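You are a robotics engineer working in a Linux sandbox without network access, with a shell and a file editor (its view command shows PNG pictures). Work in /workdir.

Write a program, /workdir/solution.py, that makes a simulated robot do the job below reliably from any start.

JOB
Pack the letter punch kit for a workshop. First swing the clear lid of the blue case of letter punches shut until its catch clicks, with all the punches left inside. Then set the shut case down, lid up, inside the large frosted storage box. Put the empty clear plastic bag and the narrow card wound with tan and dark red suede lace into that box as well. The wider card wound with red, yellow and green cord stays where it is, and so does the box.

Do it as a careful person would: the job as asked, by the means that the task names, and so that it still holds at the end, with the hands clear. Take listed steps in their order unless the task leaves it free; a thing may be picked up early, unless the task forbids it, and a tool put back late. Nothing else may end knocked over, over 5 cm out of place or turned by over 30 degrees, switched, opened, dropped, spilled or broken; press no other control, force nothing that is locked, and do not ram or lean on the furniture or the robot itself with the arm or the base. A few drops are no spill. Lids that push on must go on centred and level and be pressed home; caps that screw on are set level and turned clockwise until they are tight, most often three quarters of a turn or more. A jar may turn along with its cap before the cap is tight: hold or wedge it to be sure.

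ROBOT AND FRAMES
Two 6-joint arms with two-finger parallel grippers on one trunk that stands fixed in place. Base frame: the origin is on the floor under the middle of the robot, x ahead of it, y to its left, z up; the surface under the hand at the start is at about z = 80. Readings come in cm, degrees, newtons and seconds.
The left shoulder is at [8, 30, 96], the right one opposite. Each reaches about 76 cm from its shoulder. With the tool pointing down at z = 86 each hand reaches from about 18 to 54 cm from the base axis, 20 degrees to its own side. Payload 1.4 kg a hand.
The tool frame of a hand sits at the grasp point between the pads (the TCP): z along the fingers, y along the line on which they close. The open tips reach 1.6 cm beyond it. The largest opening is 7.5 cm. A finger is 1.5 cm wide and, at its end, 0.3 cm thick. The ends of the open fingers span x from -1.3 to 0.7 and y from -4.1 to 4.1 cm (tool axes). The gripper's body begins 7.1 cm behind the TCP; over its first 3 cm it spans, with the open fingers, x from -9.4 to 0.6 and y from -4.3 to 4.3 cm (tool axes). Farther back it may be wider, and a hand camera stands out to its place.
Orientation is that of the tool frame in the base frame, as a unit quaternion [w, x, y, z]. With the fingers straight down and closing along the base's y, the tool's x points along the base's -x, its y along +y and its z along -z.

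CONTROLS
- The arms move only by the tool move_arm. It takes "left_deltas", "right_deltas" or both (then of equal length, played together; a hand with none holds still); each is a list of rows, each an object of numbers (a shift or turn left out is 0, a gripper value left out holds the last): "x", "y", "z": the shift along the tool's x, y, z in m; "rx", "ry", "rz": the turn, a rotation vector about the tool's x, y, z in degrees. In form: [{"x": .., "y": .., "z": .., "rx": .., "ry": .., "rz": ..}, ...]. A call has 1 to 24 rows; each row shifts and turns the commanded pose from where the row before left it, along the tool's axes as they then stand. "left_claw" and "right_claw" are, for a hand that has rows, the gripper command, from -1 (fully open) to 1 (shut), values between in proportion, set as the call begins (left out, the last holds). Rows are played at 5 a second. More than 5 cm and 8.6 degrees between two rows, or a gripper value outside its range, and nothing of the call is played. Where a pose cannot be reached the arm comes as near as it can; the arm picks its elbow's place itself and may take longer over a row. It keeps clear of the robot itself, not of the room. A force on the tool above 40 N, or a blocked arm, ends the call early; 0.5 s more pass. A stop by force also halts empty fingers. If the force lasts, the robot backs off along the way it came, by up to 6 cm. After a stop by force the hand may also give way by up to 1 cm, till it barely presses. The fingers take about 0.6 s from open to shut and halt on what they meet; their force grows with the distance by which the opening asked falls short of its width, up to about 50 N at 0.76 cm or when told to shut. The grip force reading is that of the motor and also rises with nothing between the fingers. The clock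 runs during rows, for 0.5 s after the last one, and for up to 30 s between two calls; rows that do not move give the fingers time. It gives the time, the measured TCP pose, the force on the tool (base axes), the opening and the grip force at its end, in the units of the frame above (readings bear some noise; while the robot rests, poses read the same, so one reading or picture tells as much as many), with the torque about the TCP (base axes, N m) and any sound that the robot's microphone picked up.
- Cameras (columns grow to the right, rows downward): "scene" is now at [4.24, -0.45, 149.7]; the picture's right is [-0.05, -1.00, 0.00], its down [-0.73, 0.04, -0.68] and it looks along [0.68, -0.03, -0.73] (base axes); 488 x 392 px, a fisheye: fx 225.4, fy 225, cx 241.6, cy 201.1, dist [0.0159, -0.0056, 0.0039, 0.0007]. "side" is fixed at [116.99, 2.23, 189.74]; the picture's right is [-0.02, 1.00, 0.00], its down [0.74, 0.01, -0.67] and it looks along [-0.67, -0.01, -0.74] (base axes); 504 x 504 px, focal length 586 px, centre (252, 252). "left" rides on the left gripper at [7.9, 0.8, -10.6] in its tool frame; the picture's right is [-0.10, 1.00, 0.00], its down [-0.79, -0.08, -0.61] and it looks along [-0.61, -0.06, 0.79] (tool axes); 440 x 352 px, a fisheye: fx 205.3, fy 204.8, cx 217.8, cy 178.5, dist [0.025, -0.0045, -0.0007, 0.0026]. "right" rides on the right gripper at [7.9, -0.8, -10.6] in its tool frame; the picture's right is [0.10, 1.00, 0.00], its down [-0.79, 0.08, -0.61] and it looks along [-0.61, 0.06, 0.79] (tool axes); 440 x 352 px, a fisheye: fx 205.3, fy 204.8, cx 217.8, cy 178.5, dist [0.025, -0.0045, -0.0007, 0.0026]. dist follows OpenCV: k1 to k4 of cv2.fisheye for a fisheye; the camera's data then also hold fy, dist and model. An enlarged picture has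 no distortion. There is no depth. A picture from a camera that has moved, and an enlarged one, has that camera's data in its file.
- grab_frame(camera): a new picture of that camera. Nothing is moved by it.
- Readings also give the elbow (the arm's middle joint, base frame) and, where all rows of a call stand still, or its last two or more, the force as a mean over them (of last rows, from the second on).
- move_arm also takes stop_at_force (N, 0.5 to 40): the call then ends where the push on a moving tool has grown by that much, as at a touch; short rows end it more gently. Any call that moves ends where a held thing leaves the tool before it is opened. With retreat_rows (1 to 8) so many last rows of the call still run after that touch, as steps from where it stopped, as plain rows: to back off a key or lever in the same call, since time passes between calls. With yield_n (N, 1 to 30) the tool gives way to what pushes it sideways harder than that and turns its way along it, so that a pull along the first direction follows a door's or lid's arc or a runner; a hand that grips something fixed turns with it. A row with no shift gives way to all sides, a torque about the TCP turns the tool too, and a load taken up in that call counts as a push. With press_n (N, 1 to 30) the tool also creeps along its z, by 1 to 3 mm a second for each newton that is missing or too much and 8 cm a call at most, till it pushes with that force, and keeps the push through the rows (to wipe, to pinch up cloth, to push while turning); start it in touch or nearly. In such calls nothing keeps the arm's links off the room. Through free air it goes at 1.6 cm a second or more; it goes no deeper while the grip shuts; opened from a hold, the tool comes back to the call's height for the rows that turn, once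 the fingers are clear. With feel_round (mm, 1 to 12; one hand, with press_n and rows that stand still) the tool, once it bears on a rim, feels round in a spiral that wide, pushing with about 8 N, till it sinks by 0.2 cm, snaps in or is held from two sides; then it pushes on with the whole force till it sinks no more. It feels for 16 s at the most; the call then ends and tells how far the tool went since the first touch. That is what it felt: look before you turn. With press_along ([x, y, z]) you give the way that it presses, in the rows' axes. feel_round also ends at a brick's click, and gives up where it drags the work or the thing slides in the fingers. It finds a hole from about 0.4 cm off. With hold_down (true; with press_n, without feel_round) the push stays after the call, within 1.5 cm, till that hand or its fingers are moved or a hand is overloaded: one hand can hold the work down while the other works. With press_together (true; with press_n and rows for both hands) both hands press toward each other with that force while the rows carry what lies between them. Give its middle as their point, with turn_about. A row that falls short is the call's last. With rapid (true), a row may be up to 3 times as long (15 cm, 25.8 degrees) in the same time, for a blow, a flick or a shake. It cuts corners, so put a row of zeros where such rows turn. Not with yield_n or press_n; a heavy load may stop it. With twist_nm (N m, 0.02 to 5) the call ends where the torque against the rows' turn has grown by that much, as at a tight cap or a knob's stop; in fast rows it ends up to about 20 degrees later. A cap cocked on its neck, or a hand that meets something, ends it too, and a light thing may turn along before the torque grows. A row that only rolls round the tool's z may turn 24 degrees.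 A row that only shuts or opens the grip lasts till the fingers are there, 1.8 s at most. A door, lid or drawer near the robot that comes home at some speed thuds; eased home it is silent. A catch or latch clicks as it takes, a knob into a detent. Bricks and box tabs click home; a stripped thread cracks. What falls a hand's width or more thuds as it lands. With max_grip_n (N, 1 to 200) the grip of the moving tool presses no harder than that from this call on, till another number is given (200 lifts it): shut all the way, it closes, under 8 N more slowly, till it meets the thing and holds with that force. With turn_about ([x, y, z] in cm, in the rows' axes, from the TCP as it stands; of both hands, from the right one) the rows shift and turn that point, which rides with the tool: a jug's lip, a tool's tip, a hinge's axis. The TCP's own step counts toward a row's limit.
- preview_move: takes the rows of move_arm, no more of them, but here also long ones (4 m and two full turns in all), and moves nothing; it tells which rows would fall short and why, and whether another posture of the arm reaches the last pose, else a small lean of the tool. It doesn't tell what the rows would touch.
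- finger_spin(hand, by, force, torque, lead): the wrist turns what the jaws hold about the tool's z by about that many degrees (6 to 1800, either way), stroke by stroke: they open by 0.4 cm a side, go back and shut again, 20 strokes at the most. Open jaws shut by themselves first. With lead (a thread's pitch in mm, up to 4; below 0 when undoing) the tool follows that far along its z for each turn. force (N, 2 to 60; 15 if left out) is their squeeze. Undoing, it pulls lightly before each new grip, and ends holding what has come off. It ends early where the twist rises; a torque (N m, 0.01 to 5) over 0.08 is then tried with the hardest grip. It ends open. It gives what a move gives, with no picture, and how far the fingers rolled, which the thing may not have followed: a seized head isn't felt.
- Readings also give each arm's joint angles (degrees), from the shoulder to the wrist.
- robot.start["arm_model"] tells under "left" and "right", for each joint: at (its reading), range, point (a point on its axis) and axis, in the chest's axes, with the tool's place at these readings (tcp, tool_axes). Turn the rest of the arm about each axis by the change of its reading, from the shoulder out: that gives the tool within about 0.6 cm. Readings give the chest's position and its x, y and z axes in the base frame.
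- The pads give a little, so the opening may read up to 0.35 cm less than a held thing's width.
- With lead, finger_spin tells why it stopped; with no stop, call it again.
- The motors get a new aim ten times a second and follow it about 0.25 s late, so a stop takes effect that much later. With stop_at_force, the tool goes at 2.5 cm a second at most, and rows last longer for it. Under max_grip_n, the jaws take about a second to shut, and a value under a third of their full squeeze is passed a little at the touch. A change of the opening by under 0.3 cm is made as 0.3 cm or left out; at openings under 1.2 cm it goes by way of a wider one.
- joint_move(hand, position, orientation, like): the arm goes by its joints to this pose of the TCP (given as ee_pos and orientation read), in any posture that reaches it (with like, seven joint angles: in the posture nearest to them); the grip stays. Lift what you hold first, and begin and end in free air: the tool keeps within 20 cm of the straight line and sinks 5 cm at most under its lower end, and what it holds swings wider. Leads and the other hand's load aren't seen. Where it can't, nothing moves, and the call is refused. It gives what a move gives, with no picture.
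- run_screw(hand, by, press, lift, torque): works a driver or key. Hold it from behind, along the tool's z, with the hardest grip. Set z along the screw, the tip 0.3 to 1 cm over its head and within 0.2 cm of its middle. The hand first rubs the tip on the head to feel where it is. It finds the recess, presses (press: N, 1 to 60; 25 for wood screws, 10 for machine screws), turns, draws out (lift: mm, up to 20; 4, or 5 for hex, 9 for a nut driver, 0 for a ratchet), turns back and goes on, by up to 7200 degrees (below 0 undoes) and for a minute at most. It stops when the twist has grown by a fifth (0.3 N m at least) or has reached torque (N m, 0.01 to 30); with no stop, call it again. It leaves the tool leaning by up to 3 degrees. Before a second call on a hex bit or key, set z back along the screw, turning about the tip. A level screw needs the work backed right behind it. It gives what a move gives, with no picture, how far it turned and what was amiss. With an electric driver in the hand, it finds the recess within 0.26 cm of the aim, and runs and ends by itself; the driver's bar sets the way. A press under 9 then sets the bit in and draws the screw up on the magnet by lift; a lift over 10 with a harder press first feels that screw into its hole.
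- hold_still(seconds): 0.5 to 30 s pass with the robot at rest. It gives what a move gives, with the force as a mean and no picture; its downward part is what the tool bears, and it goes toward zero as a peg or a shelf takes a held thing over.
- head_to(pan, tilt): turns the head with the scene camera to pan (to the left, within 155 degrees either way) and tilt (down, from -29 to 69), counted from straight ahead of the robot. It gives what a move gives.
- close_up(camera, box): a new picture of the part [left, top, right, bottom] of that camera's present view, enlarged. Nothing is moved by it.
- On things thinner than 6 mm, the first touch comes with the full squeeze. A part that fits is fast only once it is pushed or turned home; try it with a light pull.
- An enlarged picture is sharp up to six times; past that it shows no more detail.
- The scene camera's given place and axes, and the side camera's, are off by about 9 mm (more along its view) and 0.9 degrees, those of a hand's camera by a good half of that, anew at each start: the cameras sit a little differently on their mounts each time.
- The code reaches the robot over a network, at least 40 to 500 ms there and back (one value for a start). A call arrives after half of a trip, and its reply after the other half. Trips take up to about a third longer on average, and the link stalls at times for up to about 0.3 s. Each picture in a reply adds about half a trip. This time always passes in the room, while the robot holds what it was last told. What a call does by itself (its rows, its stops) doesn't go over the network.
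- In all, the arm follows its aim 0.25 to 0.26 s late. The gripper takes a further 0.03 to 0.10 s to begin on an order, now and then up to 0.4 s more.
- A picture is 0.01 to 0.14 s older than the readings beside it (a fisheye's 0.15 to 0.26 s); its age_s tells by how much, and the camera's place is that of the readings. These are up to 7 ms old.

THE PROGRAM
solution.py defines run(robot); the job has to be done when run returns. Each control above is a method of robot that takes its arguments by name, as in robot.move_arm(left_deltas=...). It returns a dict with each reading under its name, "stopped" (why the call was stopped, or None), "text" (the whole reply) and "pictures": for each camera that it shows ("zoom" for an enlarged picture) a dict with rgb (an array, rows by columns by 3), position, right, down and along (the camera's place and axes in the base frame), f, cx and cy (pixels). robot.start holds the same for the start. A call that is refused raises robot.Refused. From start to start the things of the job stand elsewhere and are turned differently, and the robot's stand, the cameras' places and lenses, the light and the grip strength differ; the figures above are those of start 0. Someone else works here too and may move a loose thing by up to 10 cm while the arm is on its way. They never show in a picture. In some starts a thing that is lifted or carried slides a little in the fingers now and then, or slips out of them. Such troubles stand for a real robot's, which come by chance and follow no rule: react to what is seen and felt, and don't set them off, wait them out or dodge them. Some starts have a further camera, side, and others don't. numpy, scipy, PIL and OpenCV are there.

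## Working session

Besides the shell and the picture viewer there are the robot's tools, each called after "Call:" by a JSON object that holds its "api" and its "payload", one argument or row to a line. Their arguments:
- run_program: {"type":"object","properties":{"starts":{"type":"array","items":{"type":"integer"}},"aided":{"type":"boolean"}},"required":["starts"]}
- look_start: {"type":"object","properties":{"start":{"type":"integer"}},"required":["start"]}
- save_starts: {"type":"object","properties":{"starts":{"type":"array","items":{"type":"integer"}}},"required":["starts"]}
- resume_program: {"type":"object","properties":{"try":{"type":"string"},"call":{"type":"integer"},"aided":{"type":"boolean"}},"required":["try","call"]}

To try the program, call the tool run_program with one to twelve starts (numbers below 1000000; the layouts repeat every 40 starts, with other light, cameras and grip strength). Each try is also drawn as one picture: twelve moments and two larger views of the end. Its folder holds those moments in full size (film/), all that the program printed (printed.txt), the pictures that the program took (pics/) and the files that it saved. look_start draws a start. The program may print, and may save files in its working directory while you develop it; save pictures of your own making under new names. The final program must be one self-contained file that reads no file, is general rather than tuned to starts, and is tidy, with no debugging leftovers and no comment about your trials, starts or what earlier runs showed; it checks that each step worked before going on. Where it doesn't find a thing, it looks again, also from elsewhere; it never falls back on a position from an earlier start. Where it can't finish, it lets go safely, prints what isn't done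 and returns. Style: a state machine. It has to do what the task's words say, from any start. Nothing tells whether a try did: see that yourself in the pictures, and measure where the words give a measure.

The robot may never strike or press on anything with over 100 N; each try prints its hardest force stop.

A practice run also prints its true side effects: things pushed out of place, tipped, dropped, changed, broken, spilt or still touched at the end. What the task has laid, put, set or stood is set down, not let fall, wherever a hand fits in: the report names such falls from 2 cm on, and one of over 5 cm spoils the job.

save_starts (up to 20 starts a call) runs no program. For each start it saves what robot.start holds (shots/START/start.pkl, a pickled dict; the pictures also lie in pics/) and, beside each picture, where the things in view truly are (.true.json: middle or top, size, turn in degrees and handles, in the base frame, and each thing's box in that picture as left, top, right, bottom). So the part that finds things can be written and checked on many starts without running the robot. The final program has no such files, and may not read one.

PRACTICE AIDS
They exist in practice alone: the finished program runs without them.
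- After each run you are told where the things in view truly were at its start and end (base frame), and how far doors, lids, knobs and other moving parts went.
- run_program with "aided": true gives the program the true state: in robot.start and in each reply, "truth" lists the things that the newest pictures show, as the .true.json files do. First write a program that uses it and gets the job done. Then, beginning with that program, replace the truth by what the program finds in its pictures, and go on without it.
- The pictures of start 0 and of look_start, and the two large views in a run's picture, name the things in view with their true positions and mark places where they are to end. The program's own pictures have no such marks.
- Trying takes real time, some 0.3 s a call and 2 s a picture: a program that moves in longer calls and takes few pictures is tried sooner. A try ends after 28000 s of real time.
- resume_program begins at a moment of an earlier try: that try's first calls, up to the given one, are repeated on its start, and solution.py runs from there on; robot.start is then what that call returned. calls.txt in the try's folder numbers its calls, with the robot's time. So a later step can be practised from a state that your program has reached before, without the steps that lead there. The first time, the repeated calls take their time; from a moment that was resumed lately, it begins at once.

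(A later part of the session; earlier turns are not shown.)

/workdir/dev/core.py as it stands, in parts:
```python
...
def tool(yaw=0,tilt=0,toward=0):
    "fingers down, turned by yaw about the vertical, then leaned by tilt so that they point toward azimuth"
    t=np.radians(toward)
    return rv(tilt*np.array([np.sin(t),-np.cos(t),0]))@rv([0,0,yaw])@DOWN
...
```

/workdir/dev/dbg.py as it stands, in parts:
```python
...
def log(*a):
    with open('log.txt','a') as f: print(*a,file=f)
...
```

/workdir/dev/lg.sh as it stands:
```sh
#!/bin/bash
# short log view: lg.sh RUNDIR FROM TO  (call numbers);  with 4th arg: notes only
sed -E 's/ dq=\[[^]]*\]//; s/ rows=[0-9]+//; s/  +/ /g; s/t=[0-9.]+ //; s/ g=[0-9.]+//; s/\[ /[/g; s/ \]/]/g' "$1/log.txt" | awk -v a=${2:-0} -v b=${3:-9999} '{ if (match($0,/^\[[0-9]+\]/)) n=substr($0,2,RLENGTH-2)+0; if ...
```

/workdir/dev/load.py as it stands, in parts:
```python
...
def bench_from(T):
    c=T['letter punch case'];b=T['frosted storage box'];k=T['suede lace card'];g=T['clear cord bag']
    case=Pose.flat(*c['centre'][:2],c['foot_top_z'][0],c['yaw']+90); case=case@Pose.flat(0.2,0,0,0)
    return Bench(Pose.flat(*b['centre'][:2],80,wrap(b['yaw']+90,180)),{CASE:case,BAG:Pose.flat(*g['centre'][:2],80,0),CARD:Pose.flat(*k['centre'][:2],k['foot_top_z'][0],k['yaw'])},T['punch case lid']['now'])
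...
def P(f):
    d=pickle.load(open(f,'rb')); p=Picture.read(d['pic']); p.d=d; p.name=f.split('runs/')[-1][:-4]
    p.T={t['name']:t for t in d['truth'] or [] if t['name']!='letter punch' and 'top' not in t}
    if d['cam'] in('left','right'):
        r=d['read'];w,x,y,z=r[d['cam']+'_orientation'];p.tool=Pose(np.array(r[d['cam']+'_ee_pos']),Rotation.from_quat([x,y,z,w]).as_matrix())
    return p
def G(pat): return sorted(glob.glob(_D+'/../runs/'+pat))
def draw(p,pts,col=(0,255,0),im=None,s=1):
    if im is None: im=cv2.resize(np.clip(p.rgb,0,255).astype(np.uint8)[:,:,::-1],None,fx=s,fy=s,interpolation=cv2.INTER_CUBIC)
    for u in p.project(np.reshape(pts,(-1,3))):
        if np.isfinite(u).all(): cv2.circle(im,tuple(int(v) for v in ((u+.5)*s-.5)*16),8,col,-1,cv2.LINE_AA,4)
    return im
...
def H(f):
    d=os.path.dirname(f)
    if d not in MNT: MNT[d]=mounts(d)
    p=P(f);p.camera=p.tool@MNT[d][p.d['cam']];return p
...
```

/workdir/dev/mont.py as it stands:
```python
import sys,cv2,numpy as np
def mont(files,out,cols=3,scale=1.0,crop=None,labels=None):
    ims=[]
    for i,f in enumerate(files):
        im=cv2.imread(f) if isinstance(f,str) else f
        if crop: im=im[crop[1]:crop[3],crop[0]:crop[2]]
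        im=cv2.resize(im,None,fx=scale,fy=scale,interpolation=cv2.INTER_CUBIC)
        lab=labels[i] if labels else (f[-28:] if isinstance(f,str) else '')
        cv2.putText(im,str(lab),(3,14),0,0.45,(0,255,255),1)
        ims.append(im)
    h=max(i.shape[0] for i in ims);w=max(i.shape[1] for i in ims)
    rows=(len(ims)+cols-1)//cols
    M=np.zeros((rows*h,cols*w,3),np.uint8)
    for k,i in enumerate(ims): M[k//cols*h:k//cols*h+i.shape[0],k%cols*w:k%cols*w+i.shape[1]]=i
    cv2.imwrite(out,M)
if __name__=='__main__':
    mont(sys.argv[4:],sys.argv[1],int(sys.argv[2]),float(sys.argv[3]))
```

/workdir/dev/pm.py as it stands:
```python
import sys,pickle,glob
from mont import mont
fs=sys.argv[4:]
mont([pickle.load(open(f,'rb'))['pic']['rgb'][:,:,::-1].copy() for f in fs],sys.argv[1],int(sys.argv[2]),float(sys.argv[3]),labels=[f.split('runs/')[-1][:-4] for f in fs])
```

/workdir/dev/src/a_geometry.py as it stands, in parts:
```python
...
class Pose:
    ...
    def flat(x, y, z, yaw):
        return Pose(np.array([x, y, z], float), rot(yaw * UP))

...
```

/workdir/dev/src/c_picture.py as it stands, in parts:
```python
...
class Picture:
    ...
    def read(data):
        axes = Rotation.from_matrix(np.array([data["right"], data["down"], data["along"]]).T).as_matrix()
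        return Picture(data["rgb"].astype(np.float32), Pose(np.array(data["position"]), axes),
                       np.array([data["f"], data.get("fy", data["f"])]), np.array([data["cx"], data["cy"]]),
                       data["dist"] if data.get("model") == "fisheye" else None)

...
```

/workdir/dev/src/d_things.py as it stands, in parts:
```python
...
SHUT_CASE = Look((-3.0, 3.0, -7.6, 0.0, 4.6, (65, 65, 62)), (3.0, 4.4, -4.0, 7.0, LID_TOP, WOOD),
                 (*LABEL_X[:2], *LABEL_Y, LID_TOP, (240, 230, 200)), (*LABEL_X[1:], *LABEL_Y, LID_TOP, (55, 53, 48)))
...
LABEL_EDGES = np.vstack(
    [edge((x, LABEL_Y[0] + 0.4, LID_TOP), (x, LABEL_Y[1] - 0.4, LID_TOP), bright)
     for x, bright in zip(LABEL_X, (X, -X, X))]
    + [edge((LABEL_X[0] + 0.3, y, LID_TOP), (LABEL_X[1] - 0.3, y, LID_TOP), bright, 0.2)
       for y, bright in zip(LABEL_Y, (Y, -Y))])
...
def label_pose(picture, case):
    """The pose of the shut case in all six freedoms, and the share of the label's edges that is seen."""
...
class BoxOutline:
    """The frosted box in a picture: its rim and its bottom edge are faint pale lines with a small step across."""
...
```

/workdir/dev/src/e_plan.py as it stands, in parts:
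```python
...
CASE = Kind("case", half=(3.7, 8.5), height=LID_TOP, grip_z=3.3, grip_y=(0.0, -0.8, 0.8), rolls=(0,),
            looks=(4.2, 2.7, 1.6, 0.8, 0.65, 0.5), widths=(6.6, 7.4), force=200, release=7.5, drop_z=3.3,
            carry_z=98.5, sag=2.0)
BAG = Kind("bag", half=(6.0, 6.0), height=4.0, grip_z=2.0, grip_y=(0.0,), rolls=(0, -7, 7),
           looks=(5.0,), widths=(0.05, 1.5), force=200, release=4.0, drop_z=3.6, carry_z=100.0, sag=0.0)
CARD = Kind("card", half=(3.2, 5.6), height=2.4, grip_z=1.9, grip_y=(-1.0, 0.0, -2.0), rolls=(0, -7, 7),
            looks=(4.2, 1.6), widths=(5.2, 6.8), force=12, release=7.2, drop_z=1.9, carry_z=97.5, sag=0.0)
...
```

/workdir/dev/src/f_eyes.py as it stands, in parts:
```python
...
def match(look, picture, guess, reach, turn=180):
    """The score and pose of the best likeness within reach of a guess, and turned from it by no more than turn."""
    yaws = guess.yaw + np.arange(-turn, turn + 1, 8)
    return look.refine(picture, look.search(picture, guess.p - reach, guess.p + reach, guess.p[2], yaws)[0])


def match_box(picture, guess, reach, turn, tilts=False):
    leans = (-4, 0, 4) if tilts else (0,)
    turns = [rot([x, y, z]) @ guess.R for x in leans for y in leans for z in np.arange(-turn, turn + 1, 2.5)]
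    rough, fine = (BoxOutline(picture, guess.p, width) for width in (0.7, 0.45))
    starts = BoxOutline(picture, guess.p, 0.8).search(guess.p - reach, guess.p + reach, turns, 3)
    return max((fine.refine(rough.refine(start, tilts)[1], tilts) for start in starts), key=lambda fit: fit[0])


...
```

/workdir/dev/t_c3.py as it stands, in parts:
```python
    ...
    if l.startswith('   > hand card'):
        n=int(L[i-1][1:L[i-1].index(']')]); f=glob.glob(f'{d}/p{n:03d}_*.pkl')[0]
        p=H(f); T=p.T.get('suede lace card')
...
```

View /workdir/dev/view/a.png

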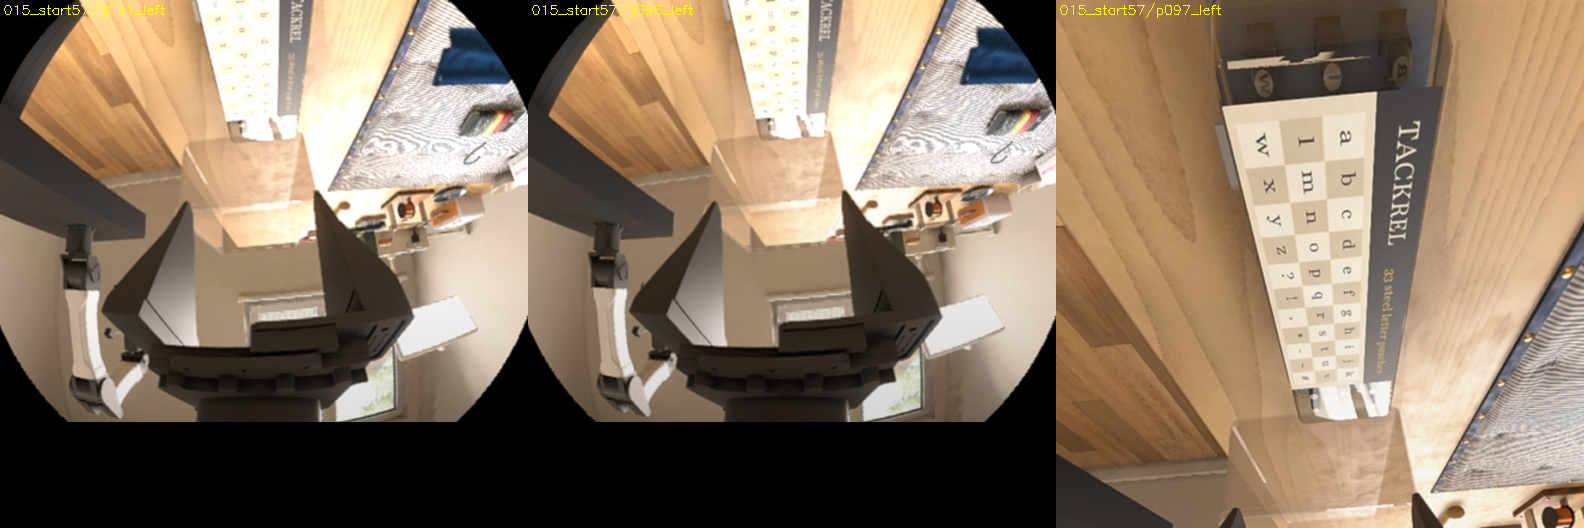

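View /workdir/runs/015_start57/film.png

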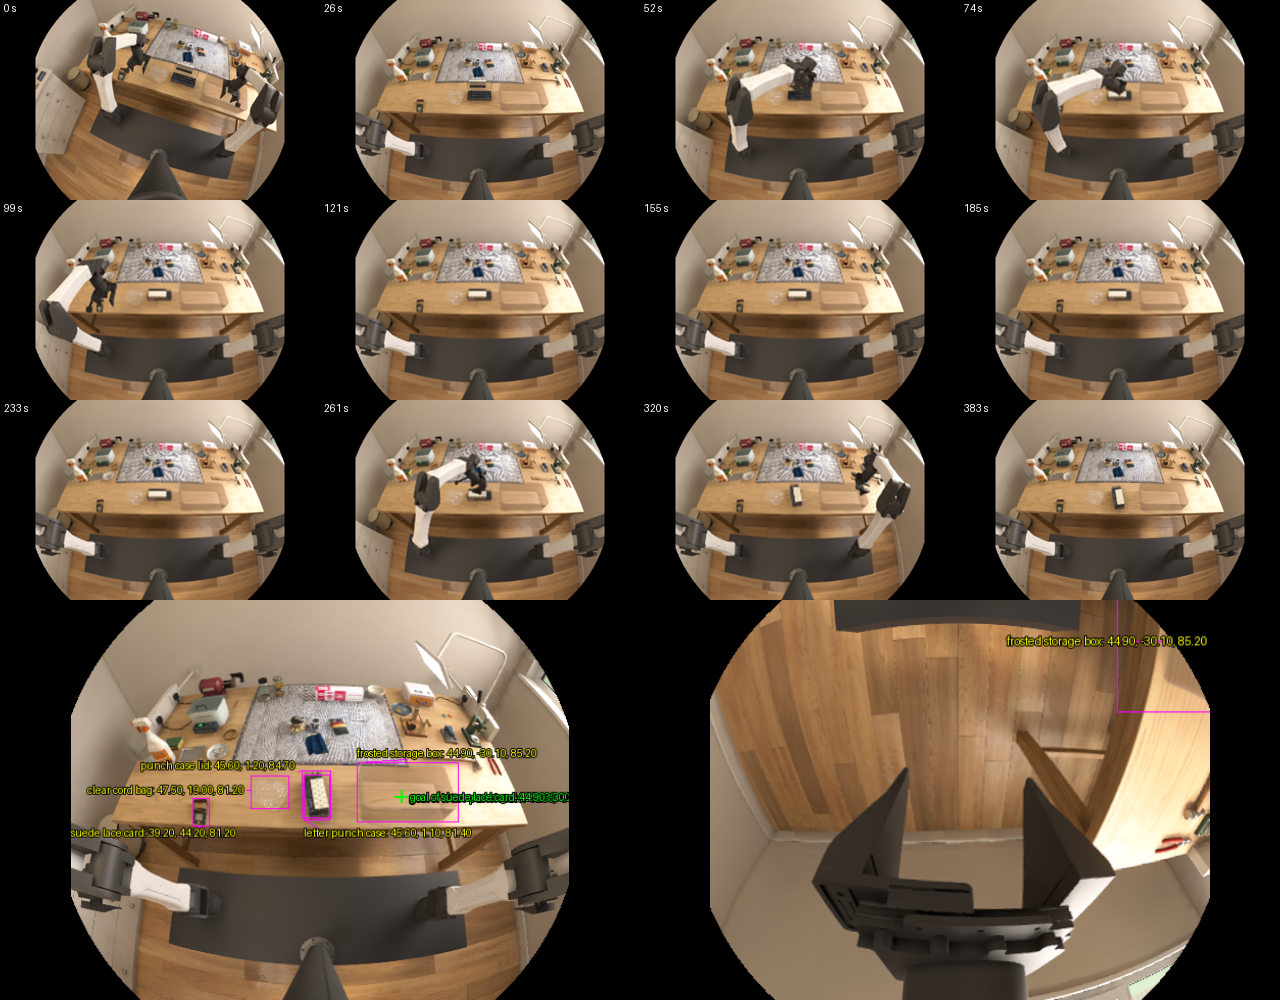

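```bash
cd /workdir; grep -E "^\[(11[3-7]|14[6-9]|15[0-6])\]" runs/015_start57/log.txt | cut -c1-260; tail -8 runs/015_start57/log.txt | cut -c1-150; for d in runs/015_*; do echo $d $(grep -c "left the tool" $d/log.txt) $(grep -A1 "grasped" $d/log.txt | grep -c grasped) $(grep -B1 "grasped" $d/log.txt | grep -oE "w=7.[0-9]+ g=[0-9.]+" | tr '\n' ' '); done
```

```text
[113] t=278.6 left rows=4 p=[47.7, 0.02, 83.31] lag=[0.87 0.55 0.96] [-0.4 -0.8  0.4] F=[-1.4, 0.2, 0.9] w=7.46 g=0.0  
[114] t=281.2 left rows=6 p=[47.67, 0.03, 83.13] lag=[0.84 0.56 0.78] [-0.5 -0.9  0.6] F=[-1.9, 1.2, 0.8] w=7.12 g=49.8  
[115] t=284.8 left rows=13 p=[46.85, 1.05, 97.1] lag=[ 0.02  1.58 -3.4 ] [4.4 4.5 1.3] F=[7.0, -2.8, -4.7] w=6.78 g=49.9  
[116] t=286.3 left rows=2 p=[46.62, 1.06, 98.29] lag=[-0.21  1.59 -3.61] [4.8 4.9 1.4] F=[-4.2, 1.4, -9.0] w=6.78 g=49.4  
[117] t=290.4 left rows=18 p=[47.32, 1.84, 100.73] lag=[0. 0. 0.] [0. 0. 0.] F=[2.4, -3.5, 3.2] w=0.0 g=35.3 stopped in row 16 (left hand): the held thing left the tool; the commanded pose is now the measured one ['heard: thud', 'stopped in row 16 (left hand):
[147] pic right [86, 0, 409, 194]
[148] t=351.5 right rows=4 p=[47.52, 3.06, 86.95] lag=[0.08 0.03 0.96] [ 0.8 -0.3  0.1] F=[0.0, -0.3, 1.5] w=7.5 g=0.2  
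[149] t=353.2 right rows=4 p=[47.43, 3.01, 85.65] lag=[0.02 0.03 0.76] [0.5 0.  0. ] F=[-2.2, -2.6, 1.8] w=7.5 g=0.0  
[150] t=355.0 right rows=4 p=[47.52, 3.07, 84.6] lag=[0.09 0.12 0.81] [ 0.8 -0.3  0.1] F=[0.9, 0.5, 0.4] w=7.5 g=0.0  
[151] t=356.7 right rows=4 p=[47.57, 3.01, 83.58] lag=[0.17 0.11 0.89] [ 0.8 -0.3 -0. ] F=[0.6, 0.4, 2.0] w=7.5 g=0.1  
[152] t=359.1 right rows=6 p=[47.58, 2.99, 83.55] lag=[0.18 0.09 0.86] [ 0.8 -0.4 -0. ] F=[-0.3, 0.2, 2.2] w=7.12 g=49.8  
[153] t=362.4 right rows=14 p=[47.49, 2.62, 94.16] lag=[0. 0. 0.] [0. 0. 0.] F=[-1.6, -1.7, -0.5] w=0.0 g=38.4 stopped in row 11 (right hand): the held thing left the tool; the commanded pose is now the measured one ['stopped in row 11 (right hand): the held t
[154] t=365.1 right rows=6 p=[47.31, 2.5, 93.82] lag=[-0.18 -0.12 -0.34] [-0.3  0.4  0. ] F=[-1.8, -2.0, -0.8] w=7.48 g=0.0  
[155] t=366.7 right rows=3 p=[47.32, 2.43, 94.74] lag=[-0.17 -0.19 -1.26] [-1.1  1.3  0. ] F=[-3.0, -3.6, -3.4] w=7.48 g=0.1  
[156] t=371.0 right rows=17 p=[29.73, -27.26, 98.91] lag=[ 0.01  0.   -0.09] [-0.5  0.4  0.3] F=[1.8, 1.2, 1.1] w=7.48 g=0.0  
[160] pic scene [202, 150, 279, 226]
   > case 0.35 <44.86 0.46 80.00 y-80.3> 0.79 <44.41 0.89 80.00 y99.3> 0.80
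[161] pic scene [100, 182, 151, 232]
   > card 0.68 <38.32 42.25 80.00 y97.9>
   > bag 0.76 <46.43 17.43 80.00 y0.0>
== DECIDE
== PLAN
== GIVE_UP
runs/015_start14 0 5 w=7.14 g=51.4 w=7.14 g=52.2
runs/015_start3 0 4 w=7.14 g=51.8
runs/015_start45 0 4 w=7.1 g=60.1 w=7.14 g=60.4
runs/015_start47 0 6 w=7.13 g=53.0 w=7.14 g=52.5
runs/015_start48 2 6 w=7.13 g=53.7
runs/015_start49 0 5 w=7.14 g=50.8
runs/015_start52 1 6 w=7.14 g=57.1
runs/015_start55 0 5 w=7.11 g=54.2
runs/015_start57 2 2 w=7.12 g=49.8 w=7.12 g=49.8
runs/015_start58 0 4 w=7.12 g=53.7
runs/015_start63 0 6 w=7.14 g=52.6 w=7.12 g=52.9
runs/015_start78 3 8 w=7.1 g=59.5 w=7.1 g=60.2
```

```bash
cd /workdir; for d in runs/015_start48 runs/015_start52 runs/015_start78 runs/013_start13; do echo $d; grep -E "left the tool|APPROACH|grasped|thud" $d/log.txt | sed -E 's/ F=\[[^]]*\]//; s/the commanded pose.*one//; s/\[.stopped.*//' | cut -c1-170; done; grep -hE "w=(6\.[6-9]|7\.0|7\.1)[0-9]* g=[3-9]" runs/015_*/log.txt | grep -oE "w=[0-9.]+" | sort | uniq -c
```

```text
runs/015_start48
== APPROACH case right src [36.5  1.  80. ] 0 tgt [ 34.9 -21.2  80.3] -168 box tilt 5
   > grasped [ 0.12 -0.03  3.21]
== APPROACH bag right src [36.2 19.2 80. ] 150 tgt [ 38.2 -35.7  80.3] 12 box tilt 35
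   > grasped [-0.1  -0.93  2.81]
== APPROACH card left src [29.7 43.1 80. ] -142 tgt [31.  0. 80.] -90 table tilt 15
   > grasped [ 0.13 -0.8   2.01]
[153] t=277.4 left rows=12 p=[30.61, 44.26, 90.17] lag=[0. 0. 0.] [0. 0. 0.] w=4.28 g=0.1 stopped in row 6 (left hand): the held thing left the tool; ']
== APPROACH card left src [29.7 42.4 80. ] -146 tgt [31.  0. 80.] -90 table tilt 15
   > grasped [ 0.03 -0.94  1.8 ]
== APPROACH card right src [32.3  1.7 80. ] -90 tgt [ 38.2 -35.7  80.3] 12 box tilt 0
   > grasped [ 0.14 -0.96  1.91]
[218] t=397.5 right rows=13 p=[31.77, 1.27, 89.06] lag=[0. 0. 0.] [0. 0. 0.] w=3.78 g=0.1 stopped in row 6 (right hand): the held thing left the tool; ']
== APPROACH card right src [31.9  1.1 80. ] -92 tgt [ 38.2 -35.7  80.3] 12 box tilt 0
   > grasped [-0.17 -0.84  1.88]
runs/015_start52
== APPROACH case right src [42.7 -0.5 80. ] 0 tgt [ 39.9 -36.   80.3] 178 box tilt 15
   > grasped [-0.08  0.06  3.3 ]
== APPROACH bag left src [42.5 17.9 80. ] 0 tgt [40.  0. 80.] 30 table tilt 15
   > grasped [ 0.05 -0.11  1.88]
== APPROACH bag right src [41.   0.3 80. ] 60 tgt [ 40.5 -20.6  80.3] 178 box tilt 30
== APPROACH bag right src [41.   0.3 80. ] 60 tgt [ 40.5 -20.7  80.3] 178 box tilt 5
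   > grasped [-0.18 -0.01  1.95]
== APPROACH card left src [47.3 34.9 80. ] -114 tgt [37.  3. 80.] -150 table tilt 15
   > grasped [-0.01 -1.02  1.86]
[230] t=429.9 left rows=13 p=[46.14, 36.92, 94.43] lag=[0. 0. 0.] [0. 0. 0.] w=3.91 g=0.0 stopped in row 10 (left hand): the held thing left the tool; ']
== APPROACH card left src [47.8 34.7 80. ] -122 tgt [37.  0. 80.] -150 table tilt 15
   > grasped [-0.01 -0.97  1.83]
== APPROACH card right src [38.1  1.2 80. ] -152 tgt [ 40.5 -20.6  80.3] 178 box tilt 0
   > grasped [-0.09 -1.01  1.83]
runs/015_start78
== APPROACH case right src [45.7 -0.6 80. ] 1 tgt [ 48.2 -25.9  80.3] -6 box tilt 25
   > grasped [0.02 0.72 3.31]
[73] t=124.9 right rows=13 p=[47.65, 1.58, 98.41] lag=[0. 0. 0.] [0. 0. 0.] w=0.0 g=45.3 stopped in row 12 (right hand): the held thing left the tool; ']
== APPROACH case right src [45.4 -0.2 80. ] 4 tgt [ 46.8 -38.4  80.3] 174 box tilt 25
   > grasped [-0.02  0.71  3.1 ]
== APPROACH bag left src [45.5 17.5 80. ] 150 tgt [43.  0. 80.] 150 table tilt 15
   > grasped [0.06 0.04 1.71]
== APPROACH bag right src [44.4 -2.1 80. ] 60 tgt [ 48.5 -23.2  80.3] 174 box tilt 30
   > grasped [ 0.27 -0.27  2.13]
== APPROACH card left src [40.9 37.  80. ] -37 tgt [40.  0. 80.] -15 table tilt -5
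   > grasped [-0.14 -0.04  1.88]
[234] t=415.8 left rows=12 p=[42.81, 38.08, 93.0] lag=[0. 0. 0.] [0. 0. 0.] w=2.94 g=0.0 stopped in row 9 (left hand): the held thing left the tool; ']
== APPROACH card left src [40.8 40.9 80. ] -34 tgt [40.  0. 80.] -15 table tilt -5
   > grasped [0.03 0.06 1.92]
[258] t=461.3 left rows=12 p=[42.98, 41.96, 90.32] lag=[0. 0. 0.] [0. 0. 0.] w=2.91 g=0.1 stopped in row 7 (left hand): the held thing left the tool; ']
== APPROACH card left src [40.  41.2 80. ] -34 tgt [40.  0. 80.] -15 table tilt -5
   > grasped [-0.   0.   1.9]
== APPROACH card right src [39.5 -0.2 80. ] -16 tgt [ 48.5 -23.2  80.3] -6 box tilt 25
   > grasped [ 0.1  -1.86  2.1 ]
runs/013_start13
== APPROACH case left src [37.8 10.8 80. ] 0 tgt [37. 12. 80.] 165 table tilt 15
   > grasped [ 0.25 -0.13  3.39]
[54] t=91.2 left rows=10 p=[37.37, 10.56, 92.69] lag=[ 0.06  0.64 10.13] [0.7 0.3 0.4] dq=[ -0.7  -6.6 -14.4  21.7   0.3  -0.3] w=0.0 g=41.6 stopped in row 7 (left hand):
== APPROACH case right src [36.4 11.7 80. ] 0 tgt [ 37.8 -13.   80.3] 0 box tilt 25
   > grasped [0.18 0.95 3.52]
== APPROACH bag left src [37.8 29.2 80. ] 0 tgt [34.  6. 80.] 90 table tilt 15
   > grasped [-0.08 -0.11  2.03]
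== APPROACH bag right src [34.  8. 80.] 75 tgt [ 37.9 -28.4  80.3] 0 box tilt 30
   > grasped [ 0.05 -0.4   2.22]
== APPROACH card left src [28.5 49.7 80. ] 160 tgt [31. 18. 80.] 0 table tilt 15
   > grasped [-0.02 -0.95  1.76]
[208] t=353.2 left rows=9 p=[28.45, 48.83, 93.68] lag=[ 0.04  0.43 12.29] [-0.4  0.1  0.3] dq=[ -0.7 -10.6 -18.8  29.8  -0.3  -0.4] w=4.0 g=0.0 stopped in row 8 (left han
== APPROACH card left src [27.9 49.3 80. ] 156 tgt [31. 18. 80.] 0 table tilt 15
   > grasped [-0.03 -1.    1.84]
== APPROACH card right src [30.3 16.4 80. ] 0 tgt [ 37.9 -28.4  80.3] -180 box tilt 25
   > grasped [-0.24 -1.9   2.11]
      2 w=6.78
     32 w=7.1
     13 w=7.11
     30 w=7.12
     25 w=7.13
    112 w=7.14
```

```bash
cd /workdir; W=200 dev/lg.sh runs/015_start45 88 140 | grep -vE "^ > (bag|card|film|hand label|align) " | sed -n '/SIGHT_BOX/,$p' | grep -vE "^\[(9[0-9]|10[0-9])\] right" | head -50;  W=150 dev/lg.sh runs/015_start52 120 175 n | grep -E "hand bag|APPROACH|BAG"
```

```text
 > hand bag 0.76 <42.67 17.75 80.00 y0.0>
 > hand bag 0.64 <43.13 17.28 80.00 y0.0>
[149] TRUTH BAG [[40.4, 0.9, 81.5], 85.1]
== APPROACH bag right src [41. 0.3 80.] 60 tgt [40.5 -20.6 80.3] 178 box tilt 30
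 > hand bag 0.49 <41.13 -2.24 80.00 y0.0>
 > hand bag 0.55 <42.38 -9.25 80.00 y0.0>
```

```bash
cd /workdir; grep -n "SET_DOWN" runs/015_start45/log.txt | head -3; W=200 dev/lg.sh runs/015_start45 0 999 | awk '/SIGHT_BOX/{c++} c==1' | grep -vE "^ > (bag|card|film|hand label|align) " | sed -n '1,6p;20,60p'
```

```text
90:== SET_DOWN
168:== SET_DOWN
225:== SET_DOWN
== SIGHT_BOX
[88] right p=[29.66, -25.02, 98.78] lag=[0.17 0.06 -0.23] [0.5 0.1 -0.3] w=7.49 
[89] right p=[38.14, -17.05, 97.26] lag=[-0.06 -0.02 0.26] [0.8 0.1 0.4] w=7.49 
 > hand box 0.61 <39.45 -26.03 79.34 y16.2>
== APPROACH case right src [43.3 3.2 80.] 109 tgt [42.1 -30.7 80.3] 16 box tilt 25
[92] right p=[43.49, 2.94, 96.56] lag=[0.23 -0.28 0.56] [0.4 0. -0.8] w=7.49 
[113] right p=[42.03, 0.85, 83.36] lag=[0.35 0.13 0.88] [0.7 -0.5 -0.2] w=7.14 
 > grasped [0. 0.07 3.2]
== CARRY
[114] right p=[41.11, -0.1, 98.71] lag=[-0.57 -0.82 -1.79] [-2.6 3.3 -0.2] w=7.14 
[115] right p=[41.16, -31.62, 98.65] lag=[-0.03 0.4 -1.85] [1.4 3.3 0.5] w=7.14 
[116] pic scene [223, 137, 404, 278] TRUTH LID [[41.4, -31.8, 100.0], 0.1] CASE [[41.0, -31.8, 96.7], -75.0, 4]
 > box moved 0.78 0.78 <40.10 -24.49 80.56 y16.1>
 > held 0.64 <-0.01 -0.01 -0.03 y-0.1 t[0.5 0.3]>
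== SET_DOWN
[119] right p=[39.84, -29.81, 87.55] lag=[-0.79 0.25 -0.82] [1.7 2.3 -0.3] w=7.14 
[120] right p=[40.52, -29.99, 85.38] lag=[-0.89 0.32 -0.82] [2. 2.5 -0.5] w=7.14 
[122] pic right [113, 148, 357, 242] TRUTH LID [[40.6, -30.3, 86.3], 0.1] CASE [[40.4, -30.5, 83.0], -76.0, 1]
 > held 0.33 <-0.33 -0.80 0.01 y-2.1 t[-7. 1.5]>
[123] right p=[41.12, -31.69, 84.45] lag=[-0.91 0.58 -0.85] [1.6 2.7 -0.3] w=7.14 
[124] right p=[41.19, -31.76, 84.29] lag=[-0.87 0.68 -0.63] [2.5 2.7 0.4] w=7.14 
[125] right p=[41.22, -31.78, 84.19] lag=[-0.84 0.66 -0.03] [2.5 2.5 0.8] w=7.14 
[126] right p=[41.23, -31.77, 84.15] lag=[-0.83 0.67 0.63] [2.4 2.4 0.8] w=7.14 
[127] right p=[41.23, -31.8, 84.1] lag=[-0.83 0.64 1.28] [2.3 2.3 0.8] w=7.14 
 > set down [0.06 0.18 1.23]
== RELEASE
[128] right p=[41.26, -31.82, 84.14] lag=[-0.8 0.62 0.34] [2.3 2.3 0.8] w=7.14 
[129] right p=[41.51, -32.19, 84.19] lag=[-0.55 0.25 0.39] [1.1 1.5 0.4] w=7.49 
[130] right p=[41.92, -32.22, 88.98] lag=[-0.14 0.22 -0.57] [0.8 1.3 0.3] w=7.49 
== SURVEY
[131] right p=[42.05, -32.25, 95.31] lag=[-0.01 0.19 -0.69] [0.8 1.1 0.1] w=7.49 
[132] right p=[29.78, -34.84, 99.1] lag=[0.28 0.01 0.1] [0.1 0.1 -0.2] w=7.49 
[133] right p=[4.01, -54.0, 99.0] lag=[0.09 -0.09 0.] [-0.1 0.1 0.2] w=7.49 
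[134] pic scene TRUTH LID [[41.3, -31.9, 85.1], -0.0] CASE [[41.2, -32.0, 81.8], -74.0, 0]
 > box 0.95 <40.04 -24.53 80.52 y16.1>
 > case 0.28 <38.78 -25.55 80.30 y-12.3> 0.76 <39.17 -27.43 80.30 y-161.1> 0.74
== DECIDE
== PLAN
 > plan bag -0.21 0.79
[139] left p=[3.86, 53.97, 99.04] lag=[-0.1 0.21 0.09] [0.2 0.1 -0.] w=7.49 
== APPROACH bag left src [43.7 26.5 80.] 0 tgt [40. 3. 80.] 90 table tilt 15
[140] left p=[30.07, 31.11, 98.92] lag=[0.13 0.35 -0.08] [-0.1 -0.1 -0.2] w=7.49 
[141] left p=[43.54, 26.93, 96.13] lag=[-0.14 0.46 0.13] [0.3 -0. 0.3] w=7.49 
 > hand bag 0.59 <42.03 24.30 80.00 y0.0>
[144] left p=[42.04, 24.77, 91.13] lag=[0.01 0.47 0.58] [0.1 -0.7 0.1] w=7.49 
== ALIGN
 > hand bag 0.54 <42.65 23.69 80.00 y0.0>
```

```bash
cd /workdir/dev; cat > t_c7.py <<'E'
from load import *
p=P(G('015_start45/p136_scene.pkl')[0])
ims=[]
for yaw in (16,196):
    s,q=match(SHUT_CASE,p,Pose.flat(41,-29,80.3,yaw),4,24); a,l=label_pose(p,q)
    print(s,q.p,q.yaw,a,l.p,l.slope)
    ims.append(draw(p,l(LABEL_EDGES[:,0]),s=1.3))
h=H(G('015_start45/p091_right.pkl')[0])
s,q=match_box(h,Pose.flat(40,-24.5,80,16),4.5,7.5,True);print(s,q.p,q.slope)
o=BoxOutline(h,q.p,0.45);ims.append(draw(h,q(o.lines[0]),s=1.6))
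hh=max(i.shape[0] for i in ims)
cv2.imwrite('view/a.png',np.hstack([np.pad(i,((0,hh-i.shape[0]),(0,0),(0,0))) for i in ims]))
E
python3 t_c7.py
```

```text
0.8004559476593747 [ 42.45078261 -29.47564972  80.3       ] 15.52633024988912 0.8217054263565892 [ 42.0893091  -29.02362168  80.80916781] 1.428708384285588
0.755158022072424 [ 39.17709996 -27.42276567  80.3       ] -161.19160953661185 0.7364341085271318 [ 39.15143491 -26.69726765  81.03606526] 1.631472333550605
0.7387528223772694 [ 39.50924986 -26.3791023   79.82278862] 1.4097234347818637
```

View /workdir/dev/view/a.png

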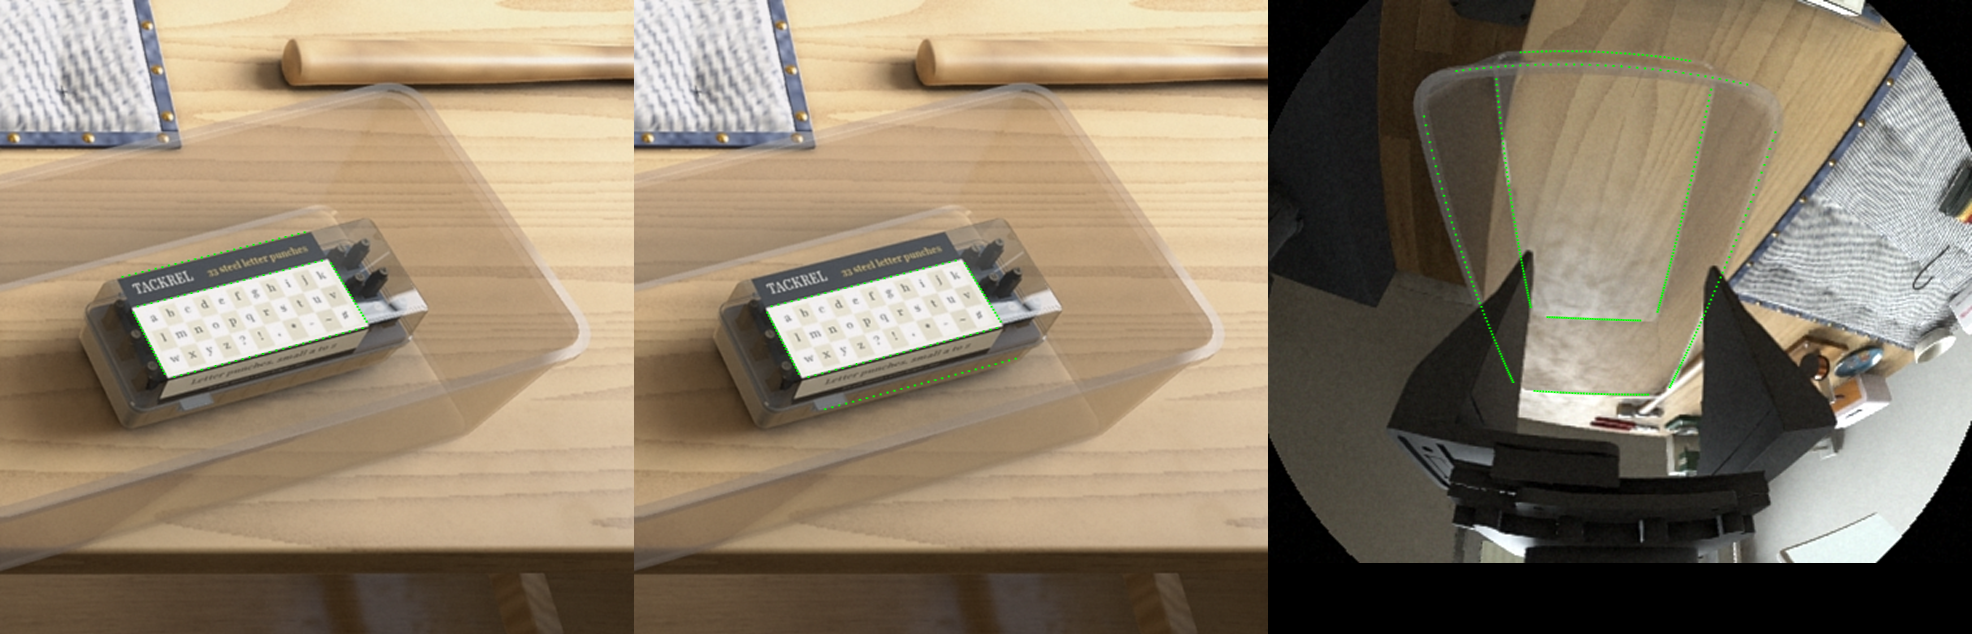

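```bash
cd /workdir/dev; cat > moved.py <<'E'
import re,sys,glob,json
for d in sys.argv[1:]:
    last={};held=None;cur=None
    for l in open(d+'/log.txt'):
        if l.startswith('== APPROACH'): cur=l.split()[2].upper()
        if l.startswith('== GRASP'): held=cur
        for m in re.finditer(r'(CASE|BAG|BOX|CARD) \[\[([^\]]*)\]',l):
            p=[float(v) for v in m[2].split(',')]
            if m[1] in last and m[1]!=held:
                dd=sum((a-b)**2 for a,b in zip(p,last[m[1]]))**.5
                if dd>0.7: print(d,l[:6],m[1],last[m[1]],p,'held',held)
            last[m[1]]=p
        if l.startswith('== DECIDE'): held=None
E
python3 moved.py ../runs/015_*; cat > t_hbag.py <<'E'
from load import *
import sys
for d in G(sys.argv[1]):
  L=open(d+'/log.txt').read().split('\n');o=[]
  for i,l in enumerate(L):
    if l.startswith('   > hand bag'):
        n=int(L[i-1][1:L[i-1].index(']')]); f=glob.glob(f'{d}/p{n:03d}_*.pkl')[0]
        p=H(f); T=p.T.get('clear cord bag'); v=l.replace('<','').split()
        if T: o.append(f"{n}: t{np.degrees(np.arccos(-p.tool.R[2,2])):.0f} {v[3]} {(np.array(v[4:6],float)-T['centre'][:2]).round(1)}")
  print(d[-7:],' | '.join(o))
E
python3 t_hbag.py '015_*'; grep -h "hand box" ../runs/015_*/log.txt | awk '{print $4}' | sort | tr '\n' ' '
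```

```text
../runs/015_start14 [257]  BAG [35.7, -12.0, 82.2] [37.4, -11.3, 81.0] held CARD
../runs/015_start3 [232]  BAG [39.6, -46.9, 82.6] [39.1, -46.1, 80.8] held CARD
../runs/015_start47 [313]  BAG [39.1, -31.8, 81.9] [41.5, -32.8, 80.9] held CARD
../runs/015_start48 [264]  BAG [35.7, -36.6, 83.2] [34.7, -33.0, 84.0] held CARD
../runs/015_start49 [248]  BAG [37.4, -17.4, 82.0] [39.8, -17.5, 81.8] held CARD
../runs/015_start52 [313]  BAG [39.9, -21.3, 82.1] [44.4, -22.0, 81.3] held CARD
../runs/015_start58 [203]  BAG [38.8, -38.8, 81.9] [36.4, -39.8, 81.2] held CARD
../runs/015_start63 [326]  BAG [37.8, -25.3, 81.8] [34.4, -25.8, 81.0] held CARD
../runs/015_start78 [340]  BAG [47.6, -24.4, 81.5] [44.0, -22.7, 83.1] held CARD
start14 150: t15 0.75 [ 1.4 -1. ] | 153: t15 0.73 [ 1.1 -1.3]
_start3 116: t26 0.73 [0.8 3.2] | 119: t25 0.75 [0.7 2.9]
start45 143: t15 0.59 [-0.5  0.3] | 146: t15 0.54 [ 0.1 -0.3] | 183: t30 0.66 [1.5 0.9] | 186: t30 0.70 [0.7 0.6]
start47 163: t15 0.83 [-2.  -0.6] | 166: t15 0.87 [-1.7 -1. ] | 204: t30 0.58 [0.1 2.2] | 207: t30 0.55 [0.4 2.2]
start48 104: t39 0.65 [0.  3.3] | 107: t40 0.69 [0.4 3.3]
start49 97: t14 0.80 [ 0.2 -1.3] | 100: t14 0.80 [ 0.2 -1.3] | 139: t5 0.81 [0.5 3.2] | 142: t5 0.81 [0.1 2.8]
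start52 121: t14 0.76 [ 0.2 -1.2] | 124: t15 0.64 [ 0.6 -1.7] | 161: t29 0.49 [ 0.7 -3.1] | 164: t30 0.55 [  2.  -10.2] | 181: t6 0.76 [0.7 1.1] | 184: t5 0.79 [0.8 1.2]
start55 94: t15 0.71 [-0.5 -0.2] | 97: t15 0.54 [-0.3 -0.1] | 134: t6 0.72 [0.5 0.5] | 137: t5 0.68 [0.5 0.4]
start57 
start58 100: t39 0.65 [ 1.5 -0.1] | 103: t36 0.72 [ 1.2 -0.8]
start63 148: t15 0.64 [-0.2 -0.8] | 151: t15 0.52 [ 0.3 -0.6] | 188: t35 0.60 [-0.2  2.7] | 191: t31 0.70 [-0.1  1.9] | 218: t32 0.65 [0.6 1.6] | 221: t30 0.71 [0.5 1. ]
start78 145: t14 0.70 [-0.6  0.6] | 148: t15 0.68 [-0.   0.6] | 185: t30 0.57 [ 0.4 -1.3] | 188: t30 0.47 [-0.2 -5.1]
0.52 0.53 0.61 0.62 0.63 0.63 0.66 0.66 0.66 0.67 0.67 0.67 0.69 0.71 0.74 0.74 0.75 0.76 0.76 0.78 0.78 0.79 0.79 0.80 0.80 0.81 0.81 0.81 0.81 0.82 0.84 0.86 0.86 0.88 0.90 0.94 0.96 
```

```bash
cd /workdir/dev; python3 pm.py view/a.png 3 1.0 $(for s in 48 52 78 63 49 3; do ls ../runs/015_start$s/p*_scene.pkl | tail -3 | head -1; done)
```

```text
(no output)
```

View /workdir/dev/view/a.png

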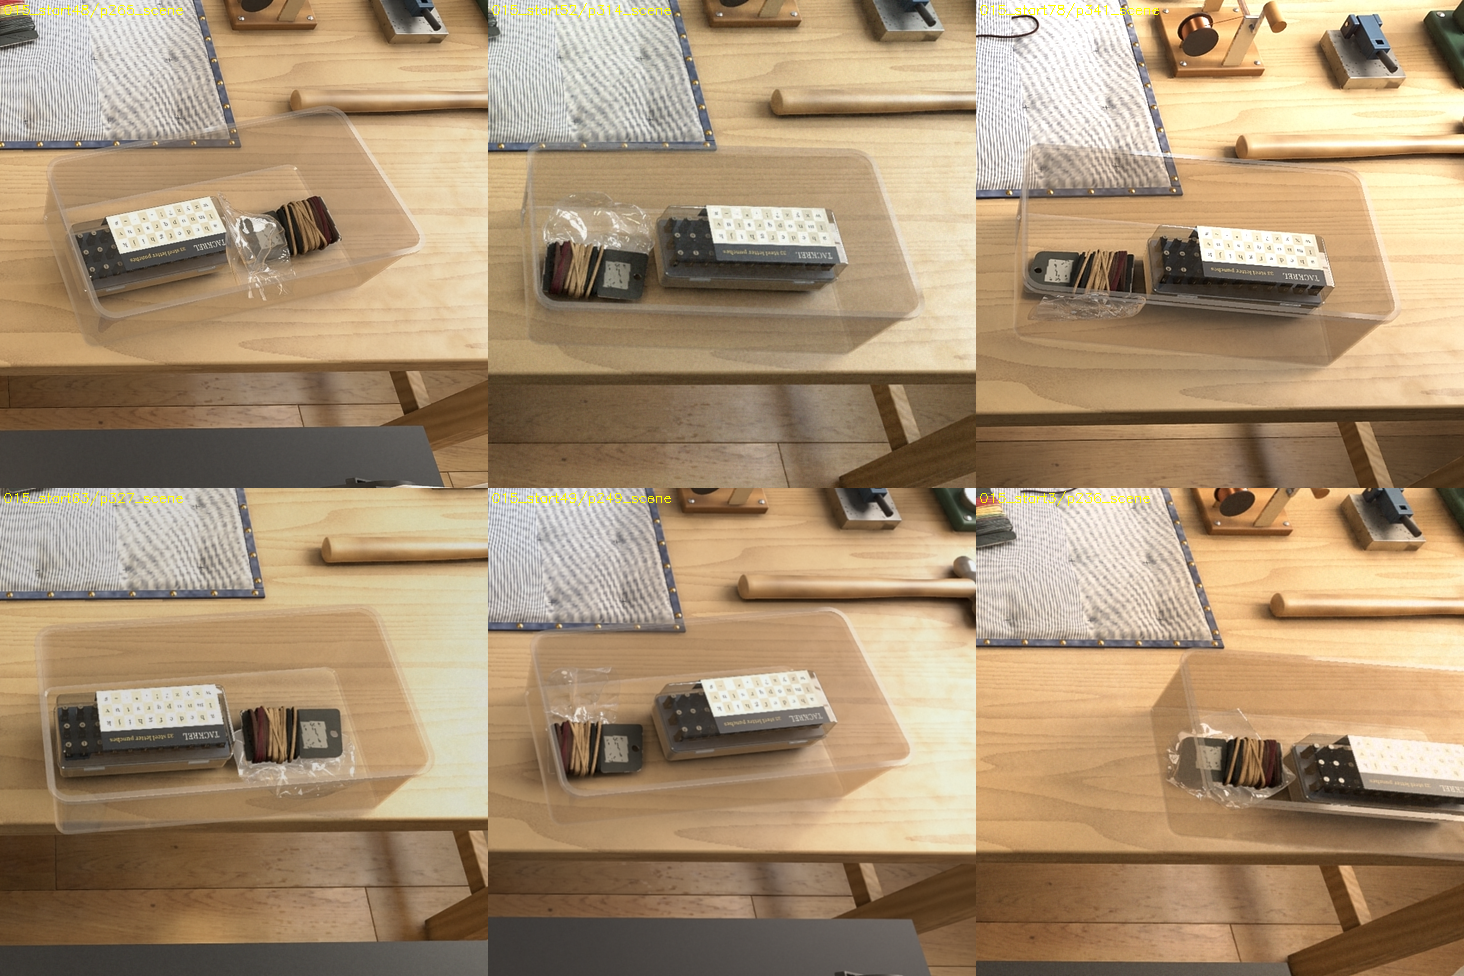

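```bash
cd /workdir/dev; grep -hE "w=5\.[0-9]+ g=" ../runs/015_*/log.txt | grep -oE " g=[0-9]+" | sort | uniq -c; grep -hE "w=0\.[0-9]+ g=" ../runs/015_*/log.txt | grep -oE "w=[0-9.]+ g=[0-9]" | sort | uniq -c;  python3 pm.py view/a.png 3 1.2 ../runs/015_start52/p16[14]_right.pkl ../runs/015_start78/p188_right.pkl
```

```text
      8  g=10
     70  g=11
    106  g=12
     35  g=13
     11  g=14
      1  g=7
     14  g=8
      7  g=9
     55 w=0.0 g=3
     48 w=0.0 g=4
     36 w=0.15 g=5
     36 w=0.16 g=5
      5 w=0.16 g=6
     33 w=0.17 g=5
     18 w=0.18 g=5
     17 w=0.19 g=1
      3 w=0.19 g=2
      1 w=0.19 g=3
      8 w=0.19 g=4
      3 w=0.19 g=5
     10 w=0.2 g=5
     10 w=0.23 g=1
```

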